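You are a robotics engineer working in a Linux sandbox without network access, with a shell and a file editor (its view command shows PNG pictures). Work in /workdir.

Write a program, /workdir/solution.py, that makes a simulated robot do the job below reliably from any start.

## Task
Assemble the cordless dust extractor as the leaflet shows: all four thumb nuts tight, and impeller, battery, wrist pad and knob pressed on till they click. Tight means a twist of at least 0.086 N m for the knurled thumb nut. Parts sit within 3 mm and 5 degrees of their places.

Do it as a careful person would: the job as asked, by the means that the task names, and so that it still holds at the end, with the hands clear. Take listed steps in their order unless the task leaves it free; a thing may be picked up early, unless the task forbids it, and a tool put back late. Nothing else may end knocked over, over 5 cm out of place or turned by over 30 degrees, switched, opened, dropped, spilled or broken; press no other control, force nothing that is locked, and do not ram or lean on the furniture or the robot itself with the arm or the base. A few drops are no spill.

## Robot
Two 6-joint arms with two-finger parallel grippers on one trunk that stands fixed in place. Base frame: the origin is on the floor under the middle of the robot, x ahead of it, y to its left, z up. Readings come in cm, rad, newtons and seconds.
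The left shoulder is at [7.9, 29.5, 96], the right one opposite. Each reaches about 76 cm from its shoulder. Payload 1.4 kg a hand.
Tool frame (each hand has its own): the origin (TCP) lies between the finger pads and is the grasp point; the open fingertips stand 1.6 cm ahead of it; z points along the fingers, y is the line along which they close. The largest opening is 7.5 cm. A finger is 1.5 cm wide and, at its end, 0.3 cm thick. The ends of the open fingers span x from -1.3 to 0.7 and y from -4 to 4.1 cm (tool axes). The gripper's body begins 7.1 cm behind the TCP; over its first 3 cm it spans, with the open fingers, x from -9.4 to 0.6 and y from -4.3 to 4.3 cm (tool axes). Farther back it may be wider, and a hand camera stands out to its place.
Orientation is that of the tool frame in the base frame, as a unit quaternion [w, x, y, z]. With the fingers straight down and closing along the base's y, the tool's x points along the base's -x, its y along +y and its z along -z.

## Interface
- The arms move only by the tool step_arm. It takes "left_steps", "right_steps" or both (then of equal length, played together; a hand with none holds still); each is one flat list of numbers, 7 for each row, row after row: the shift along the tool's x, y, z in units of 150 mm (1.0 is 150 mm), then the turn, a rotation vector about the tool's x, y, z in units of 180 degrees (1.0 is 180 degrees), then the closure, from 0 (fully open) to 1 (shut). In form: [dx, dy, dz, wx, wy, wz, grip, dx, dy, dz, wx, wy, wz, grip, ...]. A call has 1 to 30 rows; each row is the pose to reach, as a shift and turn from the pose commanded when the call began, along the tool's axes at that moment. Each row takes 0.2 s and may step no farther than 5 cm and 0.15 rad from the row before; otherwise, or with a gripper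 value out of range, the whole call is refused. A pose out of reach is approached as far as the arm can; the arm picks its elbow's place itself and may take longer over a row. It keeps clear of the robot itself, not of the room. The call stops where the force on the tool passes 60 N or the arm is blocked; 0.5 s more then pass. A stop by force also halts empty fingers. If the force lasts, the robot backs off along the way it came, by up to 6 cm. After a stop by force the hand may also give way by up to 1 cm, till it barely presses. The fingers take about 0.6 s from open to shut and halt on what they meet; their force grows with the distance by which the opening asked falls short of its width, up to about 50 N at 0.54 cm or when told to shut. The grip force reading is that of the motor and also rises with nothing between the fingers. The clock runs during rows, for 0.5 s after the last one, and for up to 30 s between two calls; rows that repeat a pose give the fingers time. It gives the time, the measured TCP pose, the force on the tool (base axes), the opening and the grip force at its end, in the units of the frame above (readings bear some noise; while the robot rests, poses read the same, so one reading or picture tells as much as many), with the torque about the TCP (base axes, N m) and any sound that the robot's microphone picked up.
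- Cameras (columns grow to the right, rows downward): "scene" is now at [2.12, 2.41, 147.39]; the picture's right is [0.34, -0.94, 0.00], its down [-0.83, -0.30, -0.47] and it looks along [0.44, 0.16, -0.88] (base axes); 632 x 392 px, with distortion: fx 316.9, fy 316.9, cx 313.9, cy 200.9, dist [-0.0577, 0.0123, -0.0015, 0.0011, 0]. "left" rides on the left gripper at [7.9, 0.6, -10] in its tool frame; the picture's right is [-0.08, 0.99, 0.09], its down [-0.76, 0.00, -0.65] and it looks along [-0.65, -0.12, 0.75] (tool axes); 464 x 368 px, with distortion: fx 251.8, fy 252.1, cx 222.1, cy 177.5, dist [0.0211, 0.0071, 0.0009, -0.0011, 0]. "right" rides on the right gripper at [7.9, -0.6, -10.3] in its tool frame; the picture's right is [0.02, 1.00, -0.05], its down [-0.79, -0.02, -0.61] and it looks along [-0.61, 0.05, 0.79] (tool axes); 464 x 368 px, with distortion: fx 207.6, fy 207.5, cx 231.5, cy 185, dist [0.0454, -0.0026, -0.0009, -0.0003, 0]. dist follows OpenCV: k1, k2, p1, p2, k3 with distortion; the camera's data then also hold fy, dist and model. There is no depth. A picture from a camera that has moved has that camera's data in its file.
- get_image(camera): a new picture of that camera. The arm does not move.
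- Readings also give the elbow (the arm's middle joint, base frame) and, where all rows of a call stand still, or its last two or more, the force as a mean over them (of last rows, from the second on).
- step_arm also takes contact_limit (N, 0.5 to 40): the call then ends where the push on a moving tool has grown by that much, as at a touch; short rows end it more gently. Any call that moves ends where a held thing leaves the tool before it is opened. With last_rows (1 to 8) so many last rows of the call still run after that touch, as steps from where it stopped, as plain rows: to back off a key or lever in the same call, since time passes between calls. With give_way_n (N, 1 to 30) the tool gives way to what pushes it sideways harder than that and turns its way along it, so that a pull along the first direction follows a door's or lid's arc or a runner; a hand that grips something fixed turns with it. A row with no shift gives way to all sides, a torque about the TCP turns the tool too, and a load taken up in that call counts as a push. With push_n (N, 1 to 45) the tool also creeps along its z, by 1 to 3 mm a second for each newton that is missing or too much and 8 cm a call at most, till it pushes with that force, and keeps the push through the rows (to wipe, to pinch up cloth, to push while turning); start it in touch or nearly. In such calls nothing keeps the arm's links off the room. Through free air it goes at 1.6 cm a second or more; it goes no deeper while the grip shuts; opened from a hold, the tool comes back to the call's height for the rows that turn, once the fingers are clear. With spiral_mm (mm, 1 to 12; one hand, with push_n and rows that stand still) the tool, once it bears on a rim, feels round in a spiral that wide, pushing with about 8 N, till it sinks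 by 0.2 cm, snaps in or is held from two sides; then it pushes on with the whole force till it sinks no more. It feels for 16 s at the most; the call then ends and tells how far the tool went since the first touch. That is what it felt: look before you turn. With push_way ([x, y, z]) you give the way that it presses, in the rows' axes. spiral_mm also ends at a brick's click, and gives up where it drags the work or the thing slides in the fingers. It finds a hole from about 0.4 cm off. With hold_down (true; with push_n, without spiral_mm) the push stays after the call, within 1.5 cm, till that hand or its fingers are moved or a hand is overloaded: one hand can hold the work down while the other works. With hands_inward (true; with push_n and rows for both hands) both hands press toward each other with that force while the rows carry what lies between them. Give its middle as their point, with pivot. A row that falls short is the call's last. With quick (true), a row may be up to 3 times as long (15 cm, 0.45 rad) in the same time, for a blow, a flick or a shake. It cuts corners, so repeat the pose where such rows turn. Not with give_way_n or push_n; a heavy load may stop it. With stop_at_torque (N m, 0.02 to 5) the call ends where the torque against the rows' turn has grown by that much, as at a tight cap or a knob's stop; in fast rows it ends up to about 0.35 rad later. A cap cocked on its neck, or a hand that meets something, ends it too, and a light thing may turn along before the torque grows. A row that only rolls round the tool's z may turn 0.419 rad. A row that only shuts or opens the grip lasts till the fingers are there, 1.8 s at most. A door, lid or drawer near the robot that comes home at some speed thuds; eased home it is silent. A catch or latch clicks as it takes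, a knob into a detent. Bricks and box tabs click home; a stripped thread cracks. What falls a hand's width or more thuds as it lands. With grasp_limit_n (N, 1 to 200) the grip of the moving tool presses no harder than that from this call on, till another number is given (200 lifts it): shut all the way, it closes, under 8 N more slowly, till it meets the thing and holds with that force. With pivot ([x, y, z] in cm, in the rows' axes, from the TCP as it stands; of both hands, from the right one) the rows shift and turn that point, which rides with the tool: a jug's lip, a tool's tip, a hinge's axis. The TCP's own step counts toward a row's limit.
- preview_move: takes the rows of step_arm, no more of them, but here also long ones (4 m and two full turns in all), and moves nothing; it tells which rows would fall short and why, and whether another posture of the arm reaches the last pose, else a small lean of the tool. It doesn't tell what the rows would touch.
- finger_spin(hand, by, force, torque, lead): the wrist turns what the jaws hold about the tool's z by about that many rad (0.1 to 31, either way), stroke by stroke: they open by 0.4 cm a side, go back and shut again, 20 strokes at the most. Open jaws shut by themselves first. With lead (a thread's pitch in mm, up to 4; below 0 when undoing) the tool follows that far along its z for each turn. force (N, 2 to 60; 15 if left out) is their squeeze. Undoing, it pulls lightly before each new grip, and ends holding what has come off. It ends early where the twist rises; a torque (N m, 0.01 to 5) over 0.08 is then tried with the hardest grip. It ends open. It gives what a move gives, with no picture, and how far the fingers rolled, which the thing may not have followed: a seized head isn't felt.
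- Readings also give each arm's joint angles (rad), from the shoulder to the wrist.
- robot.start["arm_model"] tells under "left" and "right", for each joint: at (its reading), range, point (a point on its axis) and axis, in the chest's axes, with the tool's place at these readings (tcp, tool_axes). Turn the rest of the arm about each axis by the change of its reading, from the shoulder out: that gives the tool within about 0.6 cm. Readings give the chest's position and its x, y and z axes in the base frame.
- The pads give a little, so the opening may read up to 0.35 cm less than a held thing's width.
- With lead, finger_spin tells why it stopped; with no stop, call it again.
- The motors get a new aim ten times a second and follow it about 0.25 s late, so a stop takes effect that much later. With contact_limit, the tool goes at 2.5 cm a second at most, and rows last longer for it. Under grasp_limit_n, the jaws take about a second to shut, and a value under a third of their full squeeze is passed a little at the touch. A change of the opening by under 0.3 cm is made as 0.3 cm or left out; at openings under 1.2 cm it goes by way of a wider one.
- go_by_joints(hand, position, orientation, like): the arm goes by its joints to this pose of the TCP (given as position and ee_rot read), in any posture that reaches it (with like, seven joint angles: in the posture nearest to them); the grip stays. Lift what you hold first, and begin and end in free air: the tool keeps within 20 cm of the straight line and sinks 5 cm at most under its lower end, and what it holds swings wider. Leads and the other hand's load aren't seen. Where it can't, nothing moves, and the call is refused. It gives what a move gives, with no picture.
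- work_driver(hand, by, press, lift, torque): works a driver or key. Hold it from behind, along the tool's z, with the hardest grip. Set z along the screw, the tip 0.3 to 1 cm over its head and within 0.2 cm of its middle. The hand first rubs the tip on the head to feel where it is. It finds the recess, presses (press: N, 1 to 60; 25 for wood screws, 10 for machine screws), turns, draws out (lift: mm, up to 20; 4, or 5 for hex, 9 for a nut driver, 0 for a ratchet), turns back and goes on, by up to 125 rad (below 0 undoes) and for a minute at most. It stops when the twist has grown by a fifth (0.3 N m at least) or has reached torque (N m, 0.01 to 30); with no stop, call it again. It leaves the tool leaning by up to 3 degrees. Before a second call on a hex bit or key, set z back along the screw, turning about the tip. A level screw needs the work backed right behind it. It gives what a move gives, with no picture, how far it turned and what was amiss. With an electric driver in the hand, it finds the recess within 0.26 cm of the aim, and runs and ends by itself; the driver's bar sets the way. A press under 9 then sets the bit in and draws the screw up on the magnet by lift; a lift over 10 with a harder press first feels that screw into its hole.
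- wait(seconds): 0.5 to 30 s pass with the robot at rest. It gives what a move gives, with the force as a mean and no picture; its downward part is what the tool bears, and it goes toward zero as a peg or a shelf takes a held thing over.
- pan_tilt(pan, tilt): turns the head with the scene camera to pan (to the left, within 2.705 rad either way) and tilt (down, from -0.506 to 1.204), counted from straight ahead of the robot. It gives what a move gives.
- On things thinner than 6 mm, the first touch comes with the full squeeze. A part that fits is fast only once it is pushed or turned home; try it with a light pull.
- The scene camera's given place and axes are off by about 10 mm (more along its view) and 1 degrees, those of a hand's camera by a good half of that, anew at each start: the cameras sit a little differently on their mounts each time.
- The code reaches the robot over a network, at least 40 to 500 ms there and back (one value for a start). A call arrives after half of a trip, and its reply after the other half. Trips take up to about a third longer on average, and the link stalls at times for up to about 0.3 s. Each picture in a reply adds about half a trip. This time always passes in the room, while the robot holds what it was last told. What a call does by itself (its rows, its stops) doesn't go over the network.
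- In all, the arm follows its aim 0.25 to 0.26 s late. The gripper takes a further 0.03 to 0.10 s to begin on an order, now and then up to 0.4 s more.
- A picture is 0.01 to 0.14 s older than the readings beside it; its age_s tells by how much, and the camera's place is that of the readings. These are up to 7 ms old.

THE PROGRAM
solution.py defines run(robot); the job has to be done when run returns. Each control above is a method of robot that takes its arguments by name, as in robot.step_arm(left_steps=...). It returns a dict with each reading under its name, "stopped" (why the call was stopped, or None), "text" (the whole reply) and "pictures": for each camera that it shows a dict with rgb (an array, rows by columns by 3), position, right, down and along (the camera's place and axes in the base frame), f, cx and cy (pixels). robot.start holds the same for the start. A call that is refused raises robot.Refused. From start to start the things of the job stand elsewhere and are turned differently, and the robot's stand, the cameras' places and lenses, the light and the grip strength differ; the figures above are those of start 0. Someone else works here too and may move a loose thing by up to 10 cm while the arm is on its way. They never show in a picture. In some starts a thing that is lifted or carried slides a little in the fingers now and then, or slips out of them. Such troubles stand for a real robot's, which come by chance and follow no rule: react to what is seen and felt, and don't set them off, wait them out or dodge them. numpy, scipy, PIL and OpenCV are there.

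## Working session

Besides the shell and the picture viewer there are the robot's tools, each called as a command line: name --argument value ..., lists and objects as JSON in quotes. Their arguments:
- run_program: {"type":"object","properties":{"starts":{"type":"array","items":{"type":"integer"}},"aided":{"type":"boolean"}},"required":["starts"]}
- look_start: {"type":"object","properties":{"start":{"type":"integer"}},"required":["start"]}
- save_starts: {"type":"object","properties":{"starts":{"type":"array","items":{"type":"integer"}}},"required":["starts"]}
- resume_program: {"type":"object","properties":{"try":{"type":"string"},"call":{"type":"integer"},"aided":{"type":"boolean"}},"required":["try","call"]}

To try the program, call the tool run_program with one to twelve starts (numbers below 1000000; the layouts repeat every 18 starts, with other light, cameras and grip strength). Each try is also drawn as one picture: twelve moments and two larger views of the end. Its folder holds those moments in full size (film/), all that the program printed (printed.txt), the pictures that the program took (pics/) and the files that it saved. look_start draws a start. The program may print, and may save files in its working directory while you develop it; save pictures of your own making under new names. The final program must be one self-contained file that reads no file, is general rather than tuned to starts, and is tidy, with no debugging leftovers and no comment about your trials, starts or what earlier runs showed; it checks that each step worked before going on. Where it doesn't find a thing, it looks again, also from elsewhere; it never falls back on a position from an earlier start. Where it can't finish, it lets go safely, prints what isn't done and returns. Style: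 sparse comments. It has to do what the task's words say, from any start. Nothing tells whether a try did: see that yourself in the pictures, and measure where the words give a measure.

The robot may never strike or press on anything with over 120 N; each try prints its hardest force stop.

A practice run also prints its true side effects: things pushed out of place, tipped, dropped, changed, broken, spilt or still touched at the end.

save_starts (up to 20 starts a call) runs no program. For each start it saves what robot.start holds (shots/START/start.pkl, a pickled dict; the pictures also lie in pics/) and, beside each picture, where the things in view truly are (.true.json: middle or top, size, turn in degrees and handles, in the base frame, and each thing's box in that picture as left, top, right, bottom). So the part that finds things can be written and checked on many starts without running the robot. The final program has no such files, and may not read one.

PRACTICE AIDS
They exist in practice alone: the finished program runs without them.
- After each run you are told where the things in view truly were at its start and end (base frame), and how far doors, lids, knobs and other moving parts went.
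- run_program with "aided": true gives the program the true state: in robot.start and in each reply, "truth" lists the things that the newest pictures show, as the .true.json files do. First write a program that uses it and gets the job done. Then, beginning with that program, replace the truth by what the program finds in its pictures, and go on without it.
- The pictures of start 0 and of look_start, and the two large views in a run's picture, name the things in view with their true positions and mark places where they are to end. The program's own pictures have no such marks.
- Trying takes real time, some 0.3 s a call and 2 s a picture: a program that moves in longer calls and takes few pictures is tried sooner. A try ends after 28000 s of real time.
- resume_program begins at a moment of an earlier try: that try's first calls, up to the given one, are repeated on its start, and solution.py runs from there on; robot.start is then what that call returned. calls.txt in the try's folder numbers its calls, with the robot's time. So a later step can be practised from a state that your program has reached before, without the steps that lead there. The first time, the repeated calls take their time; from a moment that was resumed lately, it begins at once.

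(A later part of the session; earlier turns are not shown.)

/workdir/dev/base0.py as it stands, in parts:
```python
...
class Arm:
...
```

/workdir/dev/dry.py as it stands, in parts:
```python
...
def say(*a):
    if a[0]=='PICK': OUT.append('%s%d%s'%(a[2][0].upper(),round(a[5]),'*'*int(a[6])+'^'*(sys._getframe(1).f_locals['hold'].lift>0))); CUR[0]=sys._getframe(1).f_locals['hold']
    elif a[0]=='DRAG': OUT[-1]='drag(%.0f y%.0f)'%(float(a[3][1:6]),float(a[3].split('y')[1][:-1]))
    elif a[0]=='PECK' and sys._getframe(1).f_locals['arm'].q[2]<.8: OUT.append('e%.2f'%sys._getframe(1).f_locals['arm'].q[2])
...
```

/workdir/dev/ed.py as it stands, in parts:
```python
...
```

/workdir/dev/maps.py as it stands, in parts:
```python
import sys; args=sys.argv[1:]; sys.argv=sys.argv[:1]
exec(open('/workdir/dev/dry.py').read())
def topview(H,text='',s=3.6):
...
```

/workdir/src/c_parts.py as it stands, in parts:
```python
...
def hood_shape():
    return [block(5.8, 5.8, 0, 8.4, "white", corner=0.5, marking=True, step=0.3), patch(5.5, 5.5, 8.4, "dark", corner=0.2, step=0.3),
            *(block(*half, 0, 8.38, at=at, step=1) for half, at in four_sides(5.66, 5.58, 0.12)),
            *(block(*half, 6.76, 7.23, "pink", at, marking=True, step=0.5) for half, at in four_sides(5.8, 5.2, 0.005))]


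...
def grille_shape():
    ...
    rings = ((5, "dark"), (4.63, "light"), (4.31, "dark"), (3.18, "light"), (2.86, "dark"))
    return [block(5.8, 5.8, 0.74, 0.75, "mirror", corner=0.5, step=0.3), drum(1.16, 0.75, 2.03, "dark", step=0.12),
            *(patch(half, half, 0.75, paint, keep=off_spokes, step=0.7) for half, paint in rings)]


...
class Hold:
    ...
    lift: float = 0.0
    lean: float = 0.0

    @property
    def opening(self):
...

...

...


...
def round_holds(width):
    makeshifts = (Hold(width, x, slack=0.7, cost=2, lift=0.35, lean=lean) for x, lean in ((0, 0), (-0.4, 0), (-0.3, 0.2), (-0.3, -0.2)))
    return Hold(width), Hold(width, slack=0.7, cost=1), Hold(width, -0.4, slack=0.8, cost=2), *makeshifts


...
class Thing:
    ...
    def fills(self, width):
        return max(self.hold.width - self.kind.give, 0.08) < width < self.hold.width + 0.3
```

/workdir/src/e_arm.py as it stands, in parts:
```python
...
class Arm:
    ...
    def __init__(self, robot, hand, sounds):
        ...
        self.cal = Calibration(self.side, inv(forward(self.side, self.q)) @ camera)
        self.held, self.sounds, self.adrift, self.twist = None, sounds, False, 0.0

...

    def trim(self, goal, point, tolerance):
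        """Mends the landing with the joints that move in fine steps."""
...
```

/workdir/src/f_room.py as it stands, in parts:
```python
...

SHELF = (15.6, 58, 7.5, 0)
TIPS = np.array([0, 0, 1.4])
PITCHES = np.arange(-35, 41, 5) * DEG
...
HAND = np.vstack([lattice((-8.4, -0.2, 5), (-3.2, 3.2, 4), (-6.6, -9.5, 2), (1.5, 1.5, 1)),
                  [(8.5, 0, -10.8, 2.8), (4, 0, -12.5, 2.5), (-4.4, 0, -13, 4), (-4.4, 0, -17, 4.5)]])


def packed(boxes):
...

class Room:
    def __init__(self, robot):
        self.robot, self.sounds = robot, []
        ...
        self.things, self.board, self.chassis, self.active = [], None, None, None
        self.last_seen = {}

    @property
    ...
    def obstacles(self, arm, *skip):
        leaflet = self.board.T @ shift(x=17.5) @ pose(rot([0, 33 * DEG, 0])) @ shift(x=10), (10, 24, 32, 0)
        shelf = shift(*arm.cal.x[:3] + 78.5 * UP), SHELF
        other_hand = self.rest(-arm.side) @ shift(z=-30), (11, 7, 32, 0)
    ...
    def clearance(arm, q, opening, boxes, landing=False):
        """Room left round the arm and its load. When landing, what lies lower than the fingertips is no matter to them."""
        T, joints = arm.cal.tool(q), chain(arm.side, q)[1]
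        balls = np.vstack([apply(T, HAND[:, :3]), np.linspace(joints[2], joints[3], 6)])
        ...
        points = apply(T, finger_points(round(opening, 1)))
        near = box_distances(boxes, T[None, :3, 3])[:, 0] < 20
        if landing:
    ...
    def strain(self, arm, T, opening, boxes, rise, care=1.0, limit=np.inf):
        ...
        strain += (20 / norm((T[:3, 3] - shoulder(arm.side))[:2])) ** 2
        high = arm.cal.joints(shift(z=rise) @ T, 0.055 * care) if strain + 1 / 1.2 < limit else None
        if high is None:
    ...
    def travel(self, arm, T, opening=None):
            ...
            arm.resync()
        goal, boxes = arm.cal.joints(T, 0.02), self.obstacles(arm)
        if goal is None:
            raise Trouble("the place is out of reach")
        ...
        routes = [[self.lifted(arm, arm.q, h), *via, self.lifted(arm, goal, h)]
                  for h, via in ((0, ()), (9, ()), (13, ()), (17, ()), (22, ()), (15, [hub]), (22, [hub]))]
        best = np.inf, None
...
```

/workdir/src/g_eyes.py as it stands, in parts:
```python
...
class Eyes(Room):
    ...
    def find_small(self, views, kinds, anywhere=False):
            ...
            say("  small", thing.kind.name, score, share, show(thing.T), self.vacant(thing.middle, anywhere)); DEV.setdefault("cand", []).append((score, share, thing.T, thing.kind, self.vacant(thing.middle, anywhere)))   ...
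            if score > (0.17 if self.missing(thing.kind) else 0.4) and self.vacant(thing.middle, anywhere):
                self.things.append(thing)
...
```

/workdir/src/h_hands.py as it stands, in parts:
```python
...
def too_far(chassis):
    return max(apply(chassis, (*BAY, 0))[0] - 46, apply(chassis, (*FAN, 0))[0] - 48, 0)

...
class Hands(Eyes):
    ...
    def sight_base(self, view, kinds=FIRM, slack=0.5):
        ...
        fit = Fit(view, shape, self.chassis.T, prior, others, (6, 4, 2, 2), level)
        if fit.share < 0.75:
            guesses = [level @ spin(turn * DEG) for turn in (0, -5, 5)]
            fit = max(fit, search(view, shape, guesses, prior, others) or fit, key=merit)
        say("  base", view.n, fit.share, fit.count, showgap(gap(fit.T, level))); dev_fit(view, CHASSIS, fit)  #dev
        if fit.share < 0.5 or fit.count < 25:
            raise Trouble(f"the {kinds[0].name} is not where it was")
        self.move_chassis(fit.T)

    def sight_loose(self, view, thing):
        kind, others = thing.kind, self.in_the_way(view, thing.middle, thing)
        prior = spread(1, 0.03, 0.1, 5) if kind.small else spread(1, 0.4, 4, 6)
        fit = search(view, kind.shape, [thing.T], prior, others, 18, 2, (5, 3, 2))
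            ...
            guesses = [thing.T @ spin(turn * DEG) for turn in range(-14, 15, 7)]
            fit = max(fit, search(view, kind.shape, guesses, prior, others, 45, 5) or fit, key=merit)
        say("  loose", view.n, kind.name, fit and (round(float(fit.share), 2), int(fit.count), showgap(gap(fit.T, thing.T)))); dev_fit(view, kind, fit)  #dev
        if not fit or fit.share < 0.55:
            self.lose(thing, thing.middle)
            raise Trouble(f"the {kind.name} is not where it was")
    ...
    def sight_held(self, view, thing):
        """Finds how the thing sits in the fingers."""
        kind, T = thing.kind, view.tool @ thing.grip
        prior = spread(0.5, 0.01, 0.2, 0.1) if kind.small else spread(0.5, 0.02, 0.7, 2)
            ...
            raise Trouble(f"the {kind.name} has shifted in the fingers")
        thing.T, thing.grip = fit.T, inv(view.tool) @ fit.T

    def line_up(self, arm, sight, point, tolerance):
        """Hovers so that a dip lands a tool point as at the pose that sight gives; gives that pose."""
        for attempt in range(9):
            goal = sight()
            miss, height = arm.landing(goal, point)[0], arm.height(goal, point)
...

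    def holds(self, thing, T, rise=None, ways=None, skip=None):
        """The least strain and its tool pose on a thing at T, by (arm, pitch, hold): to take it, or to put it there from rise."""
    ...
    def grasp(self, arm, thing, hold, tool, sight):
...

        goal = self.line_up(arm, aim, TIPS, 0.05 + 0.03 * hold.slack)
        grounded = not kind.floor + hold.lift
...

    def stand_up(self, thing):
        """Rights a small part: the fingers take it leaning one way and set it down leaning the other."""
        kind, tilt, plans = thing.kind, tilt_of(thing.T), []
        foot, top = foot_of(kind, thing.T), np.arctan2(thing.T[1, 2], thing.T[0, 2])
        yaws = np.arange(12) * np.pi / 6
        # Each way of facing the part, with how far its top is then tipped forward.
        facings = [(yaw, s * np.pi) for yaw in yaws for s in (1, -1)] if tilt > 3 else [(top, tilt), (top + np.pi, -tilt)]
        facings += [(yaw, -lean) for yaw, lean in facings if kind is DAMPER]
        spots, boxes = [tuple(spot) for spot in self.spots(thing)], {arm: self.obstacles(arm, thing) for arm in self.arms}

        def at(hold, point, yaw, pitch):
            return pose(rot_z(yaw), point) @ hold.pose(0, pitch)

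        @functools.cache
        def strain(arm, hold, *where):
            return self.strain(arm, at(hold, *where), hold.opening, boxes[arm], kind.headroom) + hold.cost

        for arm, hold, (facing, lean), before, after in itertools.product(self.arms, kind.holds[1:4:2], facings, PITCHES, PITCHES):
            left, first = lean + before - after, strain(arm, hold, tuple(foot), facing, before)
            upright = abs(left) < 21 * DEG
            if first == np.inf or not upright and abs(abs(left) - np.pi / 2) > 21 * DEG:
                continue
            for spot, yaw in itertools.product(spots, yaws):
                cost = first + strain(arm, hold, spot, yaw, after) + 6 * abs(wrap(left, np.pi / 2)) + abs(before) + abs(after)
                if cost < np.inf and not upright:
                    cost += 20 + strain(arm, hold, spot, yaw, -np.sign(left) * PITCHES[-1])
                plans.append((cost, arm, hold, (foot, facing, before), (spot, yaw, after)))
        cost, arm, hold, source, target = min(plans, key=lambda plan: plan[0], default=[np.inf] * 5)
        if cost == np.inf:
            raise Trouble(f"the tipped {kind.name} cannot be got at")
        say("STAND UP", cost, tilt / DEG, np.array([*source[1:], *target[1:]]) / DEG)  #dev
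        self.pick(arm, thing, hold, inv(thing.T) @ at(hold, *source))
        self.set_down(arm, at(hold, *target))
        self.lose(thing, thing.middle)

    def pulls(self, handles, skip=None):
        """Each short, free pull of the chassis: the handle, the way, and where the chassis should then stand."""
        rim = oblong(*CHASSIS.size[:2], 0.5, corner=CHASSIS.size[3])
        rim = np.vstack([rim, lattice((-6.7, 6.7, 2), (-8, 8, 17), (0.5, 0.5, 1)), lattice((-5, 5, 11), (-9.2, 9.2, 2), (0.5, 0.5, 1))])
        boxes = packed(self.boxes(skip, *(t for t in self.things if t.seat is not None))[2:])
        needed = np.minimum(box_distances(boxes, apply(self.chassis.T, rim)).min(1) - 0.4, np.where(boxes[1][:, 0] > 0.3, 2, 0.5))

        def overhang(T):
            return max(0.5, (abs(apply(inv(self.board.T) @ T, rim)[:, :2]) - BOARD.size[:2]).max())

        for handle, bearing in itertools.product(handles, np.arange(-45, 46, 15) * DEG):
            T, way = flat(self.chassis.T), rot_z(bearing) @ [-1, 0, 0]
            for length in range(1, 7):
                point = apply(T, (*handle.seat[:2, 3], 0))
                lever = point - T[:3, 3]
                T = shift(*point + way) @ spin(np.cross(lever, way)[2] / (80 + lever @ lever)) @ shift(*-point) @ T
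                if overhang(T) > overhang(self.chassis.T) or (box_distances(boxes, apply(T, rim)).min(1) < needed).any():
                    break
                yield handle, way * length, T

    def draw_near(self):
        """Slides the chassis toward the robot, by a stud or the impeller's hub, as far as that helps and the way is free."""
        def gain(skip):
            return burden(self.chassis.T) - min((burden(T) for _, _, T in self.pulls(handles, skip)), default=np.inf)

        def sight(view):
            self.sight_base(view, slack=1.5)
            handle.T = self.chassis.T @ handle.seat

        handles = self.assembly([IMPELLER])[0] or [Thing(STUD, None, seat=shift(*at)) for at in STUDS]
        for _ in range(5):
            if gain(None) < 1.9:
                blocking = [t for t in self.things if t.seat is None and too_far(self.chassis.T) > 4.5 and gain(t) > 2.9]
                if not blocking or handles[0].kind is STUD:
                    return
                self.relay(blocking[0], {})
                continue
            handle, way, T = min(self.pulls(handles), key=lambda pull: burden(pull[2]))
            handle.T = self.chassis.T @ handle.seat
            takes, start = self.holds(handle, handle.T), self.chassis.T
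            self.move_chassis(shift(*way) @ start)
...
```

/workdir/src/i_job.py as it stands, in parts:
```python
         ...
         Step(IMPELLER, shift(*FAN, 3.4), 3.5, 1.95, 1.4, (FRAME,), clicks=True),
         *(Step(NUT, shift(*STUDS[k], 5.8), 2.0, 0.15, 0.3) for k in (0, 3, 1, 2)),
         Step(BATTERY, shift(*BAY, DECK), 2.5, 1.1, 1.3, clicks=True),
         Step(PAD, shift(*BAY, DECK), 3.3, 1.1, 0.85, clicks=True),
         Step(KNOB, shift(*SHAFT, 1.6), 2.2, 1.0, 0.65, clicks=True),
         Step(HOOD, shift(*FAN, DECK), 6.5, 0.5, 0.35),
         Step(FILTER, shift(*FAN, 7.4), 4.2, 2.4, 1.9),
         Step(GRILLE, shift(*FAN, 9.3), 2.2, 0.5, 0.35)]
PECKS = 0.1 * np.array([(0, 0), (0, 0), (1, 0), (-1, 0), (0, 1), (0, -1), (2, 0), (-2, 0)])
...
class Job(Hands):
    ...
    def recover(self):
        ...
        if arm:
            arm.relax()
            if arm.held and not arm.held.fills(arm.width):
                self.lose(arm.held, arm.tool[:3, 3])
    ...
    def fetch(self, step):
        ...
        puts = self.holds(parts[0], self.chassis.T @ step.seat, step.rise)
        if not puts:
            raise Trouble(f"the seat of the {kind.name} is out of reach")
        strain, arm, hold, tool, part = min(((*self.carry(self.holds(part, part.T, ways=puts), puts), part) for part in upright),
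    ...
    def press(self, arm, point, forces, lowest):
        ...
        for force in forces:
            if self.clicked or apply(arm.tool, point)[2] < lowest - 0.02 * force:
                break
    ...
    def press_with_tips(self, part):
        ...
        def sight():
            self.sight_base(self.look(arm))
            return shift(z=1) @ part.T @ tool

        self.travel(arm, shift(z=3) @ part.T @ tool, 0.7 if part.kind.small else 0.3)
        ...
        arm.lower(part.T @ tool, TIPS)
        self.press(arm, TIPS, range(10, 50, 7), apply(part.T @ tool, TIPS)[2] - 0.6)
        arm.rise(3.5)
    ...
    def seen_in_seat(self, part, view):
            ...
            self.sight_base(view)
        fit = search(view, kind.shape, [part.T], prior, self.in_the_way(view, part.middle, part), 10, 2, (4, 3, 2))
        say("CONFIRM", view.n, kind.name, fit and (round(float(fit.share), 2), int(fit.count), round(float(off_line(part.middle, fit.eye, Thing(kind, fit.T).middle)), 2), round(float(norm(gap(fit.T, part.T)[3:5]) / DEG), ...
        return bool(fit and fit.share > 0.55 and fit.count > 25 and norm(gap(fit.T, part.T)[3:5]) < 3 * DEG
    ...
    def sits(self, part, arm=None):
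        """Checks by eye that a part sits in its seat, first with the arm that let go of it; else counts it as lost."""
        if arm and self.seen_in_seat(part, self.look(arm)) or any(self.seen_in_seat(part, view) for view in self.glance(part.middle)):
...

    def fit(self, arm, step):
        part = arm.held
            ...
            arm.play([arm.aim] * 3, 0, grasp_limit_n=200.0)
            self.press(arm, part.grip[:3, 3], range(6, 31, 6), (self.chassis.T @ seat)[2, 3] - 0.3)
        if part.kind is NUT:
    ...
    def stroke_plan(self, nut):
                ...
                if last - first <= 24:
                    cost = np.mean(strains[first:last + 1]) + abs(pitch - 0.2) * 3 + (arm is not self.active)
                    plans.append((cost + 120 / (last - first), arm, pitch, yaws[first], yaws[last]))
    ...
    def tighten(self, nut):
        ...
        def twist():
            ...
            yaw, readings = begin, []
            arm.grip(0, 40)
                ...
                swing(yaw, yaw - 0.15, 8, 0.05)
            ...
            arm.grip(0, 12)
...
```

```bash
cd /workdir && cat > /tmp/p.py <<'EOF'
exec(open('/workdir/dev/ed.py').read())
rep('src/c_parts.py','drum(1.16, 0.75, 2.03, "dark", step=0.12),','\n            drum(1.16, 0.75, 2.03, "dark", keep=lambda x, y, z: abs(z - 1.35) < 0.5, step=0.07),')
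rep('src/c_parts.py','step=0.3), \n','step=0.3),\n')
# room
rep('src/f_room.py','SHELF = (15.6, 58, 7.5, 0)\n','')
rep('src/f_room.py','''(-4.4, 0, -17, 4.5)]])
''','''(-4.4, 0, -17, 4.5)]])
SIGHT = np.linspace((7.9, 0, -10, 0.7), (2.4, 0, -2.2, 0.3), 8)
''')
rep('src/f_room.py','''class Room:
''','''# The robot's own shelf and the feet of its arms, with the berth that it gives them.
OWN_BODY = packed([(shift(z=78.5), (16.1, 58, 5.7, 0)), *((shift(6, y, 84), (6.4, 6.4, 14, 5)) for y in (30, -30))])


class Room:
''')
rep('src/f_room.py','        self.last_seen = {}\n','        self.last_seen, self.spoiled = {}, []\n')
rep('src/f_room.py','shelf = shift(*arm.cal.x[:3] + 78.5 * UP), SHELF','shelf = shift(*arm.cal.x[:3] + 79 * UP), (14.7, 58, 5, 0)')
between('src/f_room.py','        T, joints = arm.cal.tool(q), chain','        near = box_distances(boxes, T[None','''        T, (told, joints, _) = arm.cal.tool(q), chain(arm.side, q)
        balls, fingers = np.vstack([HAND, SIGHT]) if landing else HAND, finger_points(round(opening, 1))
        centres = np.vstack([apply(T, balls[:, :3]), np.linspace(joints[2], joints[3], 6)])
        room = (box_distances(boxes, centres) - np.r_[balls[:, 3], [5] * 6]).min()
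        if told[0, 3] < 38:
            room = min(room, (box_distances(OWN_BODY, apply(told, balls[:, :3])) - balls[:, 3]).min(),
                       box_distances(OWN_BODY, apply(told, fingers)).min())
        points = apply(T, fingers)
''')
rep('src/f_room.py','''        high = arm.cal.joints(shift(z=rise) @ T, 0.055''','''        strain += 5 * sum(norm(gap(T, was)[:2]) < 2.5 and norm(gap(T, was)[3:]) < 0.4 for was in self.spoiled)
        high = arm.cal.joints(shift(z=rise) @ T, 0.055''')
rep('src/f_room.py','''        goal, boxes = arm.cal.joints(T, 0.02), self.obstacles(arm)
''','''        arm.bound_for, goal, boxes = T, arm.cal.joints(T, 0.02), self.obstacles(arm)
''')
rep('src/f_room.py','((0, ()), (9, ()), (13, ()), (17, ())','((0, ()), (6, ()), (9, ()), (11, ()), (14, ()), (17, ())')
rep('src/e_arm.py','self.held, self.sounds, self.adrift, self.twist = None, sounds, False, 0.0','self.held, self.sounds, self.adrift, self.twist, self.bound_for = None, sounds, False, 0.0, self.tool')
# hands
rep('src/h_hands.py',"[0] - 48, 0)","[0] - 45, 0)")
between('src/h_hands.py','        if fit.share < 0.75:\n            guesses = [level','    def sight_loose','''        if fit.share < 0.75:
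            guesses = [level @ spin(turn * DEG) for turn in (0, -5, 5)]
            other = refine(view, shape, search(view, shape, guesses, prior, others) or fit, prior, others, level)
            fit = other if merit(other) > 1.15 * merit(fit) else fit
        say("  base", view.n, fit.share, fit.count, showgap(gap(fit.T, level))); dev_fit(view, CHASSIS, fit)  #dev
        if fit.share < (0.35 if norm(gap(fit.T, level)[:3]) < 0.4 else 0.55) or fit.count < 25:
            raise Trouble(f"the {kinds[0].name} is not where it was")
        self.move_chassis(fit.T)

''')
rep('src/h_hands.py','prior = spread(1, 0.03, 0.1, 5) if kind.small','prior = spread(1, 0.03, 0.1, 5 if 0.3 < tilt_of(thing.T) < 2.8 else 0.1) if kind.small')
rep('src/h_hands.py','''45, 5) or fit, key=merit)
''','''45, 5) or fit, key=merit)
        if fit and not kind.small:
            fit = refine(view, kind.shape, fit, prior, others)
''')
between('src/h_hands.py','        kind, T = thing.kind, view.tool @ thing.grip','        thing.T, thing.grip = fit.T, inv','''        kind, T, others = thing.kind, view.tool @ thing.grip, self.in_the_way(view, thing.middle, thing)
        prior = spread(0.5, 0.01, 0.2, 0.1) if kind.small else spread(0.5, 0.04, 1, 2)
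        fit = Fit(view, kind.shape, T, prior, others, (6, 4, 2, 2))
        if fit.share < (0.7 if kind.small else 0.85):
            prior = spread(0.5, 0.05, 6, 0.1) if kind.small else spread(0.5, 0.4, 5, 5)
            guesses = [view.tool @ nudge(thing.grip, np.r_[0, 0, 0, 0, turn * DEG, 0]) for turn in (0, -8, 8)]
            other = max(fit, search(view, kind.shape, guesses, prior, others, 20) or fit, key=merit)
            other = other if kind.small else refine(view, kind.shape, other, prior, others, T)
            fit = other if other.share > fit.share + (0.15 if kind.small else 0.05) else fit
        say("  held", view.n, kind.name, fit.share, fit.count, showgap(gap(inv(view.tool) @ fit.T, thing.grip))); dev_fit(view, kind, fit)  #dev
        if fit.share < (0.28 if norm(gap(fit.T, T)[:3]) < 0.15 else 0.45):
            raise Trouble(f"the {kind.name} has shifted in the fingers")
''')
between('src/h_hands.py','        for attempt in range(9):\n            goal = sight()','    def holds(','''        spare = 0.0
        for attempt in range(9):
            goal = sight()
            miss, height = arm.landing(goal, point)[0], arm.height(goal, point)
            askew = abs(miss[3:]).max() > (1.5 + 0.2 * attempt) * DEG
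            say("  line_up", showgap(miss), "height", height, "elbow", arm.q[2])  #dev
            if (0.25 if arm.held else -0.2) < height < 1.4 and norm(miss[:2]) < tolerance * (1.3 + 0.25 * attempt) and not askew:
                return goal
            spare += 0.2 * (height < 0.25)
            if not 0.25 < height < 1.4 or norm(miss[:2]) > 0.6 or askew:
                arm.hover(goal, point, spare)
            arm.trim(goal, point, tolerance)
        raise Trouble("the hand does not come to rest over its aim")

''')
rep('src/e_arm.py','''    def trim(self''','''    def hover(self, goal, point, spare):
        """Comes straight down to where a short dip leads to goal."""
        q = self.cal.joints(goal)
        if q is None:
            raise Trouble("the place is out of reach")
        arc = jacobian(self.side, q)[:3, 1]
        height = np.clip(0.45 * abs(arc[2]) / norm(arc[:2]), 0.45, 0.85) + spare
        start = self.cal.tool(self.raised(q, height))
        if self.height(goal, point) < 1.5:
            self.rise(2 - self.height(goal, point), pace=1.0)
        if norm(gap(start, self.tool)[:2]) > 0.4 or self.height(goal, point) > 3.5:
            self.glide(shift(z=min(self.height(goal, point), 2.8) - height) @ start, pace=1.0)
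        self.glide(start, pace=0.7)
        if self.height(goal, point) > height + 0.45:
            self.dip(shift(z=height) @ goal, point)

    def trim(self''')
rep('src/h_hands.py','goal = self.line_up(arm, aim, TIPS, 0.05 + 0.03 * hold.slack)','goal = self.line_up(arm, aim, TIPS, 0.05 + (0.04 if kind.small else 0.07) * hold.slack)')
between('src/h_hands.py','    def pulls(',None,'''    def pulls(self, handles, skip=None):
        """Each short, free pull of the chassis: how much it helps, the handle, and the way."""
        rim = oblong(*CHASSIS.size[:2], 0.5, corner=CHASSIS.size[3])
        rim = np.vstack([rim, lattice((-6.7, 6.7, 2), (-8, 8, 17), (0.5, 0.5, 1)), lattice((-5, 5, 11), (-9.2, 9.2, 2), (0.5, 0.5, 1))])
        boxes = packed(self.boxes(skip, *(t for t in self.things if t.seat is not None))[2:])
        needed = np.minimum(box_distances(boxes, apply(self.chassis.T, rim)).min(1) - 0.2, np.where(boxes[1][:, 0] > 0.3, 2, 0.5))

        def overhang(T):
            return max(0.5, (abs(apply(inv(self.board.T) @ T, rim)[:, :2]) - BOARD.size[:2]).max())

        yield 0, None, None
        for handle, bearing in itertools.product(handles, np.arange(-45, 46, 15) * DEG):
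            T, way = flat(self.chassis.T), rot_z(bearing) @ [-1, 0, 0]
            for length in range(1, 7):
                point = apply(T, (*handle.seat[:2, 3], 0))
                lever = point - T[:3, 3]
                T = shift(*point + way) @ spin(np.cross(lever, way)[2] / (80 + lever @ lever)) @ shift(*-point) @ T
                if overhang(T) > overhang(self.chassis.T) or (box_distances(boxes, apply(T, rim)).min(1) < np.maximum(needed, 0.3)).any():
                    break
                yield burden(self.chassis.T) - burden(T) - 0.1 * length, handle, way * length

    def best_pull(self, handles, skip=None):
        return max(self.pulls(handles, skip), key=lambda pull: pull[0])

    def drag(self, handle, way):
        """Pulls the chassis by a handle, bit by bit, as long as that helps; False if the handle cannot be got at."""
        def sight(view):
            self.sight_base(view, (*FIRM, FRAME), 1.5)
            handle.T = self.chassis.T @ handle.seat

        handle.T = self.chassis.T @ handle.seat
        takes, start = self.holds(handle, handle.T), self.chassis.T
        self.move_chassis(shift(*way) @ start)
        _, arm, hold, tool = self.carry(takes, self.holds(handle, self.chassis.T @ handle.seat, ways=takes))
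        self.move_chassis(start)
        if arm is None:
            return False
        self.grasp(arm, handle, hold, tool, sight)
        first, handle.grip = arm.tool, None
        for _ in range(7):
            gain, _, way = self.best_pull([handle])
            if gain < 0.7:
                break
            before = arm.tool
            T = shift(*(gap(before, first)[:3] + unit(way) * min(norm(way), 2.5))[:2]) @ first
            if arm.cal.joints(T, 0.1) is None:
                break
            arm.follow(arm.line(T, 0.4), extra=arm.bearing(3 * unit(way), TIPS))
            self.move_chassis(shift(*gap(arm.tool, before)[:2]) @ self.chassis.T)
            sight(self.look(arm))
            say("DRAG", handle.seat[:2, 3], way, show(self.chassis.T), showgap(gap(arm.tool, T)))  #dev
        arm.relax()
        arm.grip(hold.opening)
        arm.rise(handle.kind.headroom)
        sight(self.look(arm))
        return True

    def draw_near(self):
        """Slides the chassis toward the robot, by a stud or the impeller's hub, as far as that helps and the way is free."""
        handles = self.assembly([IMPELLER])[0] or [Thing(STUD, None, seat=shift(*at)) for at in STUDS]
        for _ in range(4):
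            gain, handle, way = self.best_pull(handles)
            if gain > 2.5:
                if not self.drag(handle, way):
                    return
                continue
            blocking = [t for t in self.things if t.seat is None and too_far(self.chassis.T) > 4.5 and self.best_pull(handles, t)[0] > 3]
            if not blocking or handles[0].kind is STUD:
                return
            self.relay(blocking[0], {})
''')
# job
rep('src/i_job.py','2.0, 0.15, 0.3) for k','2.0, 0.15, 0.3, (*FIRM, FRAME)) for k')
rep('src/i_job.py','Step(BATTERY, shift(*BAY, DECK), 2.5,','Step(BATTERY, shift(*BAY, DECK), 3.0,')
rep('src/i_job.py','Step(PAD, shift(*BAY, DECK), 3.3,','Step(PAD, shift(*BAY, DECK), 3.6,')
rep('src/i_job.py','Step(KNOB, shift(*SHAFT, 1.6), 2.2,','Step(KNOB, shift(*SHAFT, 1.6), 2.8,')
rep('src/i_job.py','Step(GRILLE, shift(*FAN, 9.3), 2.2,','Step(GRILLE, shift(*FAN, 9.3), 2.5,')
rep('src/i_job.py','''            arm.relax()
            if arm.held and not''','''            self.spoiled.append(arm.bound_for)
            arm.relax()
            if arm.held and not''')
rep('src/i_job.py','lowest - 0.02 * force:','lowest - 0.02 * force - 0.9 * (force > 20):')
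rep('src/i_job.py','range(10, 50, 7)','range(10, 53, 7)')
rep('src/i_job.py','range(6, 31, 6)','range(6, 37, 6)')
between('src/i_job.py','''        """Checks by eye that a part sits''','    def fit(self','''        """Checks by eye that a part sits in its seat, first with the arm that let go of it; else counts it as loose or lost."""
        views = [self.look(arm)] if arm else []
        if views and self.seen_in_seat(part, views[0]):
            return True
        more = self.glance(part.middle)
        if any(self.seen_in_seat(part, view) for view in more):
            return True
        fit = None if part.kind.small else max(filter(None, (self.askew(part, view) for view in views + more)), key=merit, default=None)
        say("  askew", fit and (fit.share, fit.count, showgap(gap(fit.T, part.T))))  #dev
        if fit and fit.share > 0.7 and fit.count > 60:
            part.seat, part.T, part.eye = None, fit.T, fit.eye
        else:
            self.lose(part, part.middle)
        return False

    def askew(self, part, view):
        """The best fit of a large part that lies tilted or too high on its seat."""
        shape, prior, others = part.kind.shape, spread(1.5, 1, 10, 10), self.in_the_way(view, part.middle, part)
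        guesses = [nudge(part.T, np.r_[0, 0, lift, x, y, 0]) for lift, x, y in lattice((0.5, 2.5, 3), (-0.2, 0.2, 3), (-0.2, 0.2, 3))]
        fit = search(view, shape, guesses, prior, others, 25, 6)
        return fit and refine(view, shape, fit, prior, others)

''')
rep('src/i_job.py','''        fit = search(view, kind.shape, [part.T], prior, self.in_the_way(view, part.middle, part), 10, 2, (4, 3, 2))
''','''        others = self.in_the_way(view, part.middle, part)
        fit = search(view, kind.shape, [part.T], prior, others, 10, 2, (4, 3, 2))
        if fit and not kind.small:
            fit = refine(view, kind.shape, fit, prior, others, part.T)
''')
rep('src/i_job.py','abs(pitch - 0.2) * 3 + (arm is not self.active)','abs(pitch - 0.2) * 3 + 40 * max(pitch - 0.4, 0) + (arm is not self.active)')
rep('src/i_job.py','''            self.sight_base(self.look(arm))
            return at(begin)
''','''            self.sight_base(self.look(arm), (*FIRM, FRAME))
            return at(begin)

        def pinch(squeeze):
            arm.grip(0, squeeze)
            if not nut.fills(arm.width):
                raise Trouble("the fingers missed a thumb nut")
''')
rep('src/i_job.py','            arm.grip(0, 40)\n','            pinch(40)\n')
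rep('src/i_job.py','            arm.grip(0, 12)\n','            pinch(12)\n')
rep('src/i_job.py','''                raise Trouble("the fingers missed a thumb nut")
            arm.grip(NUT_OPENING)''','''                raise Trouble("the fingers slipped off a thumb nut")
            arm.grip(NUT_OPENING)''')
rep('src/i_job.py','''        if not puts:
''','''        if not parts[0].tries:
            puts = {way: put for way, put in puts.items() if -21 * DEG < way[1] < 31 * DEG} or puts
        if not puts:
''')
rep('src/i_job.py','if step.kind in (DAMPER, FRAME, BATTERY):','if step.kind in (DAMPER, FRAME, NUT, BATTERY):')
rep('src/i_job.py','''        if step.kind is NUT:
            self.persist(self.tighten''','''        if step.kind is NUT and DEV.get("loose nuts"): return  #dev
        if step.kind is NUT:
            self.persist(self.tighten''')
rep('src/i_job.py','''        self.sounds.clear()
''','''        self.sounds.clear()
        self.spoiled.clear()
''')
rep('src/g_eyes.py','''            if score > (0.17 if self.missing(thing.kind) else 0.4) and''','''            likely = self.vacant(thing.middle) and tilt_of(thing.T) < 0.3
            if score > (0.4 if not self.missing(thing.kind) else 0.17 if likely else 0.23) and''')
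rep('dev/dry.py',"OUT[-1]='drag(%.0f y%.0f)'","OUT[-1]='drag(%.0f y%.0f)'")
EOF
python3 /tmp/p.py && time dev/dryall
```

```text
0 (45 6 y-92) 29s drag(45 y-92) L15|L15|R20|L25|rame L20|ller L15|R25 tL10:2.4|R25 tL20:2.4|R30 e0.69 tL14:2.4|standup(8) L40* >down L15 tL10:2.4|tery L5| pad R29|knob R25|hood L11|lter R30|ille R30
1 (42 -6 y79) 32s drag(48 y79) R15|R15|drag(42 y79) L20|L10|rame L20|ller L15|R10 tR10:2.4|R10 tR10:2.4|R10 tR10:2.4|R15 tR10:2.4|tery L15 >down R19| pad R8|knob R0|hood L17|lter R15|ille R15
2 (50 -0 y-45) 23s drag(50 y-45) L15|L20|R25|L30|rame L25|ller L25|R25 tR20:2.4|R30 e0.74 tL29:1.4|R30 tL20:2.4|R40 pe0.69 >down R24 tR20:2.4|tery R6| pad R30|knob R10|hood L20|lter !!filter NOGET|ille !!grille NOGET
3 (45 -3 y79) 31s drag(45 y79) R15|L15|L15|R25|rame L20|ller L15|R15 tR10:2.4|R15 tR10:2.4|R10 tR10:2.4|R15 tR14:2.4|tery L35 >down R19| pad R5 e0.68|knob -|hood L17|lter R20|ille R20
4 (34 5 y89) 84s L0|L20|R35 >down L15|R20**^ >down R14|rame L10|ller L10|L10 tL10:2.4|R20 tR10:2.4|R10 tR10:2.4|R10 tR14:2.4|tery L5| pad R0|knob L40 >down L19|hood L10|lter R15|ille R15
5 (40 -4 y95) 33s R15|R15|L15|L15|rame L20|ller L15|R15 tR10:2.4|drag(40 y95) R10 tR10:2.4|R20 tR10:2.4|R10** tR10:2.4|tery L5 >down L24| pad R0|knob -|hood L10|lter R15|ille R15
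6 (41 9 y80) 39s L15|L15|L15|L10|rame L15|ller L15|R15 >down drag(41 y80) L15 tL10:2.4|R19 tR20:2.4|R15 tR10:2.4|R30 tL10:2.4|tery L20| pad R10 >down L29|knob standup(10) L30* >down L25|hood L18|lter R25|ille R25
7 (44 -8 y84) 31s R20|drag(48 y84) L20|L20|R25|rame L30|ller L20|R15 tR14:2.4|R15 >down drag(44 y84) L15 tL10:2.4|R10 tR10:2.4|R30 tR10:2.4|tery L25** >down R20| pad R0|knob -|hood L15|lter R15|ille R15
8 (38 -15 y94) 36s R10|R15|L20|L20|rame L30|ller R15|R10 tR10:2.4|R10 tR10:2.4|R10 tR10:2.4|R12**^ >down R9 tR10:2.4|tery R20| pad R11|knob R10|hood L20|lter R15|ille R10
9 (40 1 y-94) 37s L15|L15|R20|L20|rame L15|ller L15|R15 tR10:2.4|R15 tR14:2.4|standup(30) L10* >down standup(9) L40* >down L20 tL14:2.4|-|tery L0| pad R10|knob R25|hood L15|lter R5|ille R15
10 (49 4 y-85) 18s drag(49 y-85) L15|L25|L25|L30|rame L30|ller L20|R25 tL10:2.4|R30 tL29:1.6|L30 tL20:2.0|R10 tR20:2.4|tery L30| pad R25|knob -|hood L20|lter R40 >down R29|ille R30
11 (40 -1 y-83) 30s L10|L15|L15|R25|rame L15|ller R15|L15 tL10:2.4|R15 tR14:2.4|L25 tL14:2.4|R5 tR10:2.4|tery L15| pad R25|knob R25|hood L15|lter R5|ille R15
12 (40 6 y-91) 37s L10|L10|R20|L20 short1.0|rame L15|ller L15|L15 tL10:2.4|L15 tL14:2.4|R25 tL10:2.4|R10** tR10:2.4|tery L10** >down L4| pad R25|knob L5|hood L15|lter R20|ille R20
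13 (34 13 y-83) 29s L5|L15 short0.9|L15|L20|rame L10|ller L10|L10 tL10:2.4|L15 tL10:2.4|L20 tL10:2.4|!!tipped NOGET|tery L11| pad R25|knob R25|hood L10|lter L5|ille R25
14 (44 3 y-85) 34s drag(44 y-85) L10|L15|R20|L20|rame L20|ller L15|L15 tL10:2.4|R25 tR20:2.2|R30 tL14:2.4|standup(28) L5* >down standup(8) L40* >down R15 tR10:2.4|tery L10| pad R25|knob -|hood L15|lter R20|ille R25
15 (44 2 y-94) 28s drag(44 y-94) L15|L25|L15|R5|rame L15|ller R20|L20 tL10:2.4|R20 tR20:2.4|R25 tL14:2.4|L25 tL14:2.4|tery L5| pad R25|knob -|hood L11|lter R20|ille R20
16 (45 -4 y88) 30s drag(49 y88) R20|R15|L20|L15|rame L25|ller L20|L20 >down drag(45 y88) R15 tR10:2.4|R15 tR10:2.4|R10 tR10:2.4|standup(8) R40* >down L20 tL14:2.4|tery L30 e0.56| pad R5 e0.61|knob L29|hood L15|lter R25|ille R30
real	5m8.159s
user	9m44.819s
sys	0m0.689s
```

```bash
cd /workdir && grep -h "small thumb" runs/019_start13/out.txt | head -5; grep -h "small thumb" runs/019_start9/out.txt | head -5; cat > /tmp/t.py <<'EOF'
exec(open('/workdir/dev/tools.py').read())
for run in ('019_start13','019_start9'):
    H=restore(Fake(),Job,run+'/cp_s06')
    t=min(H.loose(NUT),key=lambda t:t.T[0,3]); foot=foot_of(NUT,t.T); top=np.arctan2(t.T[1,2],t.T[0,2]); print(show(t.T),foot,tilt_of(t.T)/DEG,top/DEG,[a.cal.x[:3] for a in H.arms])
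    for a in H.arms:
        B=H.obstacles(a,t); hold=NUT.holds[1]
        for p in range(-45,56,10):
            row=[H.strain(a,pose(rot_z(y*DEG),foot)@hold.pose(0,p*DEG),hold.opening,B,NUT.headroom) for y in range(-180,180,15)]
            if min(row)<99: print(a.hand[0],'%3d'%p,' '.join('%2d'%min(x,99) if x<np.inf else ' .' for x in row))
EOF
python3 /tmp/t.py
```

```text
  87.3   small thumb nut 0.67 0.97 (31.50 -0.49 74.55 | -0.0 0.0 y0.0) True
  87.3   small thumb nut 0.61 0.97 (24.59 -8.80 74.55 | 0.0 0.0 y0.0) True
  87.3   small thumb nut 0.55 0.91 (26.76 -14.08 74.55 | -0.0 -0.0 y0.2) True
  87.3   small thumb nut 0.18 0.75 (19.05 7.50 74.53 | -56.0 -11.9 y-168.0) True
 601.9   small thumb nut 0.69 1.0 (30.20 -8.00 74.55 | 0.0 -0.0 y-0.1) True
  87.9   small thumb nut 0.6 0.97 (30.31 -18.48 75.97 | -0.0 0.0 y0.1) True
  87.9   small thumb nut 0.59 0.96 (16.87 -28.29 75.07 | 0.0 -0.1 y0.3) True
  87.9   small thumb nut 0.49 0.84 (23.20 -34.37 75.96 | -0.0 0.0 y-0.0) True
  87.9   small thumb nut 0.3 0.81 (22.80 5.80 75.95 | -57.3 -0.5 y-179.5) True
  87.9   small thumb nut 0.15 0.84 (32.12 -37.57 76.85 | 3.0 57.2 y87.0) True
(19.05 7.50 74.53 | -56.0 -11.9 y-168.0) [18.42  7.37 73.65] 90.03980168982082 -168.0081769526042 [array([ 2.5 ,  0.76, -0.08]), array([-0.17,  0.34, -0.03])]
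(16.87 -28.29 75.07 | 0.0 -0.1 y0.3) [ 16.88 -28.29  75.06] 0.07708763074352147 -70.2431905222901 [array([-1.27,  0.19,  0.82]), array([-0.31,  0.61,  0.8 ])]
```

```bash
cd /workdir && cat > /tmp/t.py <<'EOF'
exec(open('/workdir/dev/tools.py').read())
for run in ('019_start13','019_start9'):
    H=restore(Fake(),Job,run+'/cp_s06')
    t=min(H.loose(NUT),key=lambda t:t.T[0,3]); foot=foot_of(NUT,t.T); print(run, apply(inv(H.board.T),foot)); out=[]
    for a in H.arms:
        B=H.obstacles(a,t)
        for p,y,ln in itertools.product(range(-45,56,10),range(-180,180,15),(0,-.2,.2,-.4,.4)):
            hold=Hold(1.75,slack=.7,lean=ln); T=pose(rot_z(y*DEG),foot)@hold.pose(0,p*DEG); q=a.cal.joints(T,.05)
            if q is None or a.cal.joints(shift(z=2.8)@T,.04) is None: continue
            told=forward(a.side,q); F=finger_points(2.5)
            c=[(box_distances(OWN_BODY,apply(told,b[:,:3]))-b[:,3]).min() for b in (HAND,SIGHT)]+[box_distances(OWN_BODY,apply(told,F)).min(),H.clearance(a,q,2.5,B,True),H.clearance(a,a.cal.joints(shift(z=2.8)@T),2.5,B,True)]
            out.append((min(c)-abs(ln)*.5,a.hand[0],p,y,ln,np.round(c,1),round(min(*(q-JOINT_LOW),*(JOINT_HIGH-q)),2)))
    for o in sorted(out,key=lambda o:-o[0])[:12]: print(*o[1:])
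EOF
python3 /tmp/t.py; dev/multi 019 13:8,9 9:9,10 size=400
```

```text
019_start13 [-16.99  -4.65   0.  ]
r 15 90 0.4 [0.4 3.1 1.  0.4 0.6] 0.86
r 5 75 0.4 [0.3 2.4 0.7 0.3 0.5] 0.75
r 25 90 0.4 [0.3 3.1 0.8 0.3 0.5] 1.03
r 5 90 0.4 [0.2 3.1 0.9 0.2 0.6] 0.58
r 25 105 0.4 [0.3 3.9 0.7 0.2 0.5] 0.89
r 35 105 0.4 [0.9 4.1 1.1 0.2 0.6] 0.88
r -15 45 0.2 [0.5 0.4 0.8 0.1 0.4] 0.43
r -5 75 0.4 [0.6 2.7 1.1 0.2 0.6] 0.45
r -5 60 0.4 [0.7 1.9 0.9 0.2 0.4] 0.62
r 35 135 0.4 [0.6 5.2 0.3 0.1 0.5] 0.49
r 35 120 0.4 [0.7 4.7 0.7 0.1 0.5] 0.81
r 35 90 0.4 [0.  3.1 0.5 0.  0.1] 0.96
019_start9 [-19.19 -31.44   0.  ]
r -25 75 0.4 [ 0.5  2.4  0.6  0.5 -0.1] 0.67
r -35 -30 0 [ 1.7  0.3  1.1 -0.3  0. ] 0.74
l 35 -90 -0.4 [ 0.1  2.1  0.5  0.1 -0.1] 0.43
l 45 -105 -0.2 [-0.2  3.1  0.3 -0.2 -0.1] 0.74
r -25 60 0.2 [-0.2  1.3  0.1 -0.2 -0.2] 0.6
r -15 75 0.4 [ 0.3  2.2  0.5  0.3 -0.1] 0.59
r -35 -45 0 [ 0.4  0.2  0.2 -0.3 -0.4] 0.68
r -25 -45 -0.2 [ 0.7  0.4  0.3  0.3 -0.3] 0.62
r 5 90 0.4 [-0.2  2.4  0.3 -0.2 -0.2] 0.46
l 45 -90 -0.4 [-0.2  2.   0.2 -0.2 -0.1] 0.86
r 15 90 0.4 [-0.1  2.3  0.3 -0.1 -0.2] 0.46
r 25 105 0.4 [ 0.1  3.1  0.1  0.1 -0.2] 0.18
```

View /workdir/v/a.png

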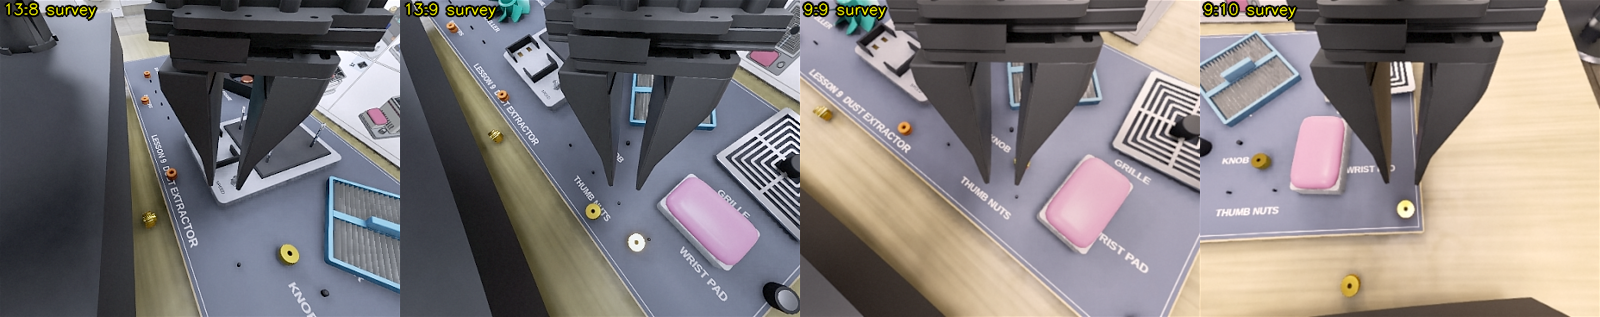

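```bash
cd /workdir && cat > /tmp/p.py <<'EOF'
exec(open('/workdir/dev/ed.py').read())
rep('src/f_room.py','(16.1, 58, 5.7, 0)), *((shift(6, y, 84), (6.4, 6.4, 14, 5))','(15.9, 58, 5.5, 0)), *((shift(6, y, 84), (5.9, 5.9, 14, 5))')
rep('src/f_room.py','apply(told, balls[:, :3])) - balls[:, 3]).min(),','apply(told, HAND[:, :3])) - HAND[:, 3]).min(),')
rep('src/f_room.py','(7.9, 0, -10, 0.7), (2.4, 0, -2.2, 0.3)','(7.9, 0, -10, 0.3), (2.4, 0, -2.2, 0.5)')
between('src/c_parts.py','    makeshifts = (','\n\n\ndef hub','''    makeshifts = (Hold(width, x, 0.3 * lean, slack=0.7, cost=2 + 5 * abs(lean), lift=0.35 - 0.75 * abs(lean), lean=lean)
                  for x, lean in ((0, 0), (-0.4, 0), (-0.3, 0.2), (-0.3, -0.2), (-0.2, 0.4), (-0.2, -0.4)))
    return Hold(width), Hold(width, slack=0.7, cost=1), Hold(width, -0.4, slack=0.8, cost=2), *makeshifts''')
rep('src/c_parts.py','    lean: float = 0.0\n','    lean: float = 0.0\n    give: float = 0.0\n')
rep('src/c_parts.py','max(self.hold.width - self.kind.give, 0.08)','max(self.hold.width - self.hold.give - self.kind.give, 0.08)')
between('src/h_hands.py','    def stand_up(','        say("STAND UP"','''    def stand_up(self, thing):
        """Rights a small part: the fingers take it leaning one way and set it down leaning the other.
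        One that lies too awkwardly for that is first moved out."""
        kind, tilt = thing.kind, tilt_of(thing.T)
        foot, top = foot_of(kind, thing.T), np.arctan2(thing.T[1, 2], thing.T[0, 2])
        yaws = np.arange(24) * np.pi / 12
        # Each way of facing the part, with how far its top is then tipped forward.
        facings = [(yaw, s * np.pi) for yaw in yaws[::2] for s in (1, -1)] if tilt > 3 else [(top, tilt), (top + np.pi, -tilt)]
        facings += [(yaw, -lean) for yaw, lean in facings if kind is DAMPER]
        anyhow = [dataclasses.replace(hold, width=1.15 * hold.width, give=0.7) for hold in kind.holds if hold.lift]
        spots, boxes = [tuple(spot) for spot in self.spots(thing)], {arm: self.obstacles(arm, thing) for arm in self.arms}

        def at(hold, point, yaw, pitch):
            return pose(rot_z(yaw), point) @ hold.pose(0, pitch)

        @functools.cache
        def strain(arm, hold, *where):
            return self.strain(arm, at(hold, *where), hold.opening, boxes[arm], kind.headroom) + hold.cost

        def plans(holds, ways):
            for arm, hold, (facing, lean), before, after in itertools.product(self.arms, holds, ways, PITCHES, PITCHES):
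                left, first = lean + before - after, strain(arm, hold, tuple(foot), facing, before)
                upright = abs(left) < 21 * DEG
                if first == np.inf or not upright and abs(abs(left) - np.pi / 2) > 21 * DEG:
                    continue
                for spot, yaw in itertools.product(spots, yaws[::2]):
                    cost = first + strain(arm, hold, spot, yaw, after) + 6 * abs(wrap(left, np.pi / 2)) + abs(before) + abs(after)
                    if cost < np.inf and not upright:
                        cost += 20 + strain(arm, kind.holds[1], spot, yaw, -np.sign(left) * PITCHES[-1] * (holds is not anyhow))
                    if cost < np.inf:
                        yield cost, arm, hold, (foot, facing, before), (spot, yaw, after)

        found = list(plans(kind.holds[1:4:2], facings)) or list(plans(anyhow, [(yaw, np.pi / 2) for yaw in yaws]))
        if not found:
            raise Trouble(f"the tipped {kind.name} cannot be got at")
        cost, arm, hold, source, target = min(found, key=lambda plan: plan[0])
''')
EOF
python3 /tmp/p.py; cat > /tmp/t.py <<'EOF'
exec(open('/workdir/dev/tools.py').read())
for run in ('019_start13','019_start9'):
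    H=restore(Fake(),Job,run+'/cp_s06')
    t=min(H.loose(NUT),key=lambda t:t.T[0,3]); t0=time.time(); T0=t.T
    H.pick=lambda a,t,h,T:print(a.hand,h); H.set_down=H.lose=lambda *a:None
    for dx in (0,-.5,-1):
        t.T=shift(dx)@T0
        if tilt_of(t.T)>.3:
            try: H.stand_up(t)
            except Trouble as e: print(e)
        else:
            for (a,p,h),(s,T) in sorted(H.any_holds(t).items(),key=lambda i:i[1][0])[:3]: print(a.hand,round(p/DEG),h.x,h.lift,h.lean,round(s,1),round(yaw_of(t.T@T@pose(FINGERS_DOWN))/DEG))
        print(dx,time.time()-t0)
EOF
python3 /tmp/t.py; python3 - <<'EOF'
import glob,json
for s in (9,27,45,13,31,49):
    o=set()
    for f in glob.glob(f'/workdir/shots/{s}/pics/*.true.json'):
        for t in json.load(open(f))['things']:
            if 'chassis' in t['name']: o.add((tuple(t['centre']),t['yaw']))
    print(s,o)
EOF
```

```text
STAND UP 34.06 90.04 [ 11.99 -20.     0.   -15.  ]
right Hold(width=1.75, x=0, y=0.0, yaw=0.0, slack=0.7, cost=2, lift=0.35, lean=0, give=0.0)
0 1.7162718772888184
STAND UP 33.2 90.04 [ 11.99 -20.     0.   -15.  ]
right Hold(width=1.75, x=0, y=0.0, yaw=0.0, slack=0.7, cost=2, lift=0.35, lean=0, give=0.0)
-0.5 2.569993257522583
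STAND UP 39.91 90.04 [  0. -25.  30. -20.]
right Hold(width=2.0124999999999997, x=-0.2, y=0.12, yaw=0.0, slack=0.7, cost=4.0, lift=0.04999999999999993, lean=0.4, give=0.7)
-1 6.292064189910889
left 40 -0.2 0.04999999999999993 -0.4 16.4 -96
0 2.0450246334075928
-0.5 4.030919551849365
-1 6.00187873840332
9 {((39.8, 0.8, 78.0), -94.0)}
27 set()
45 set()
13 {((33.5, 13.0, 77.4), -83.0)}
31 set()
49 set()
```

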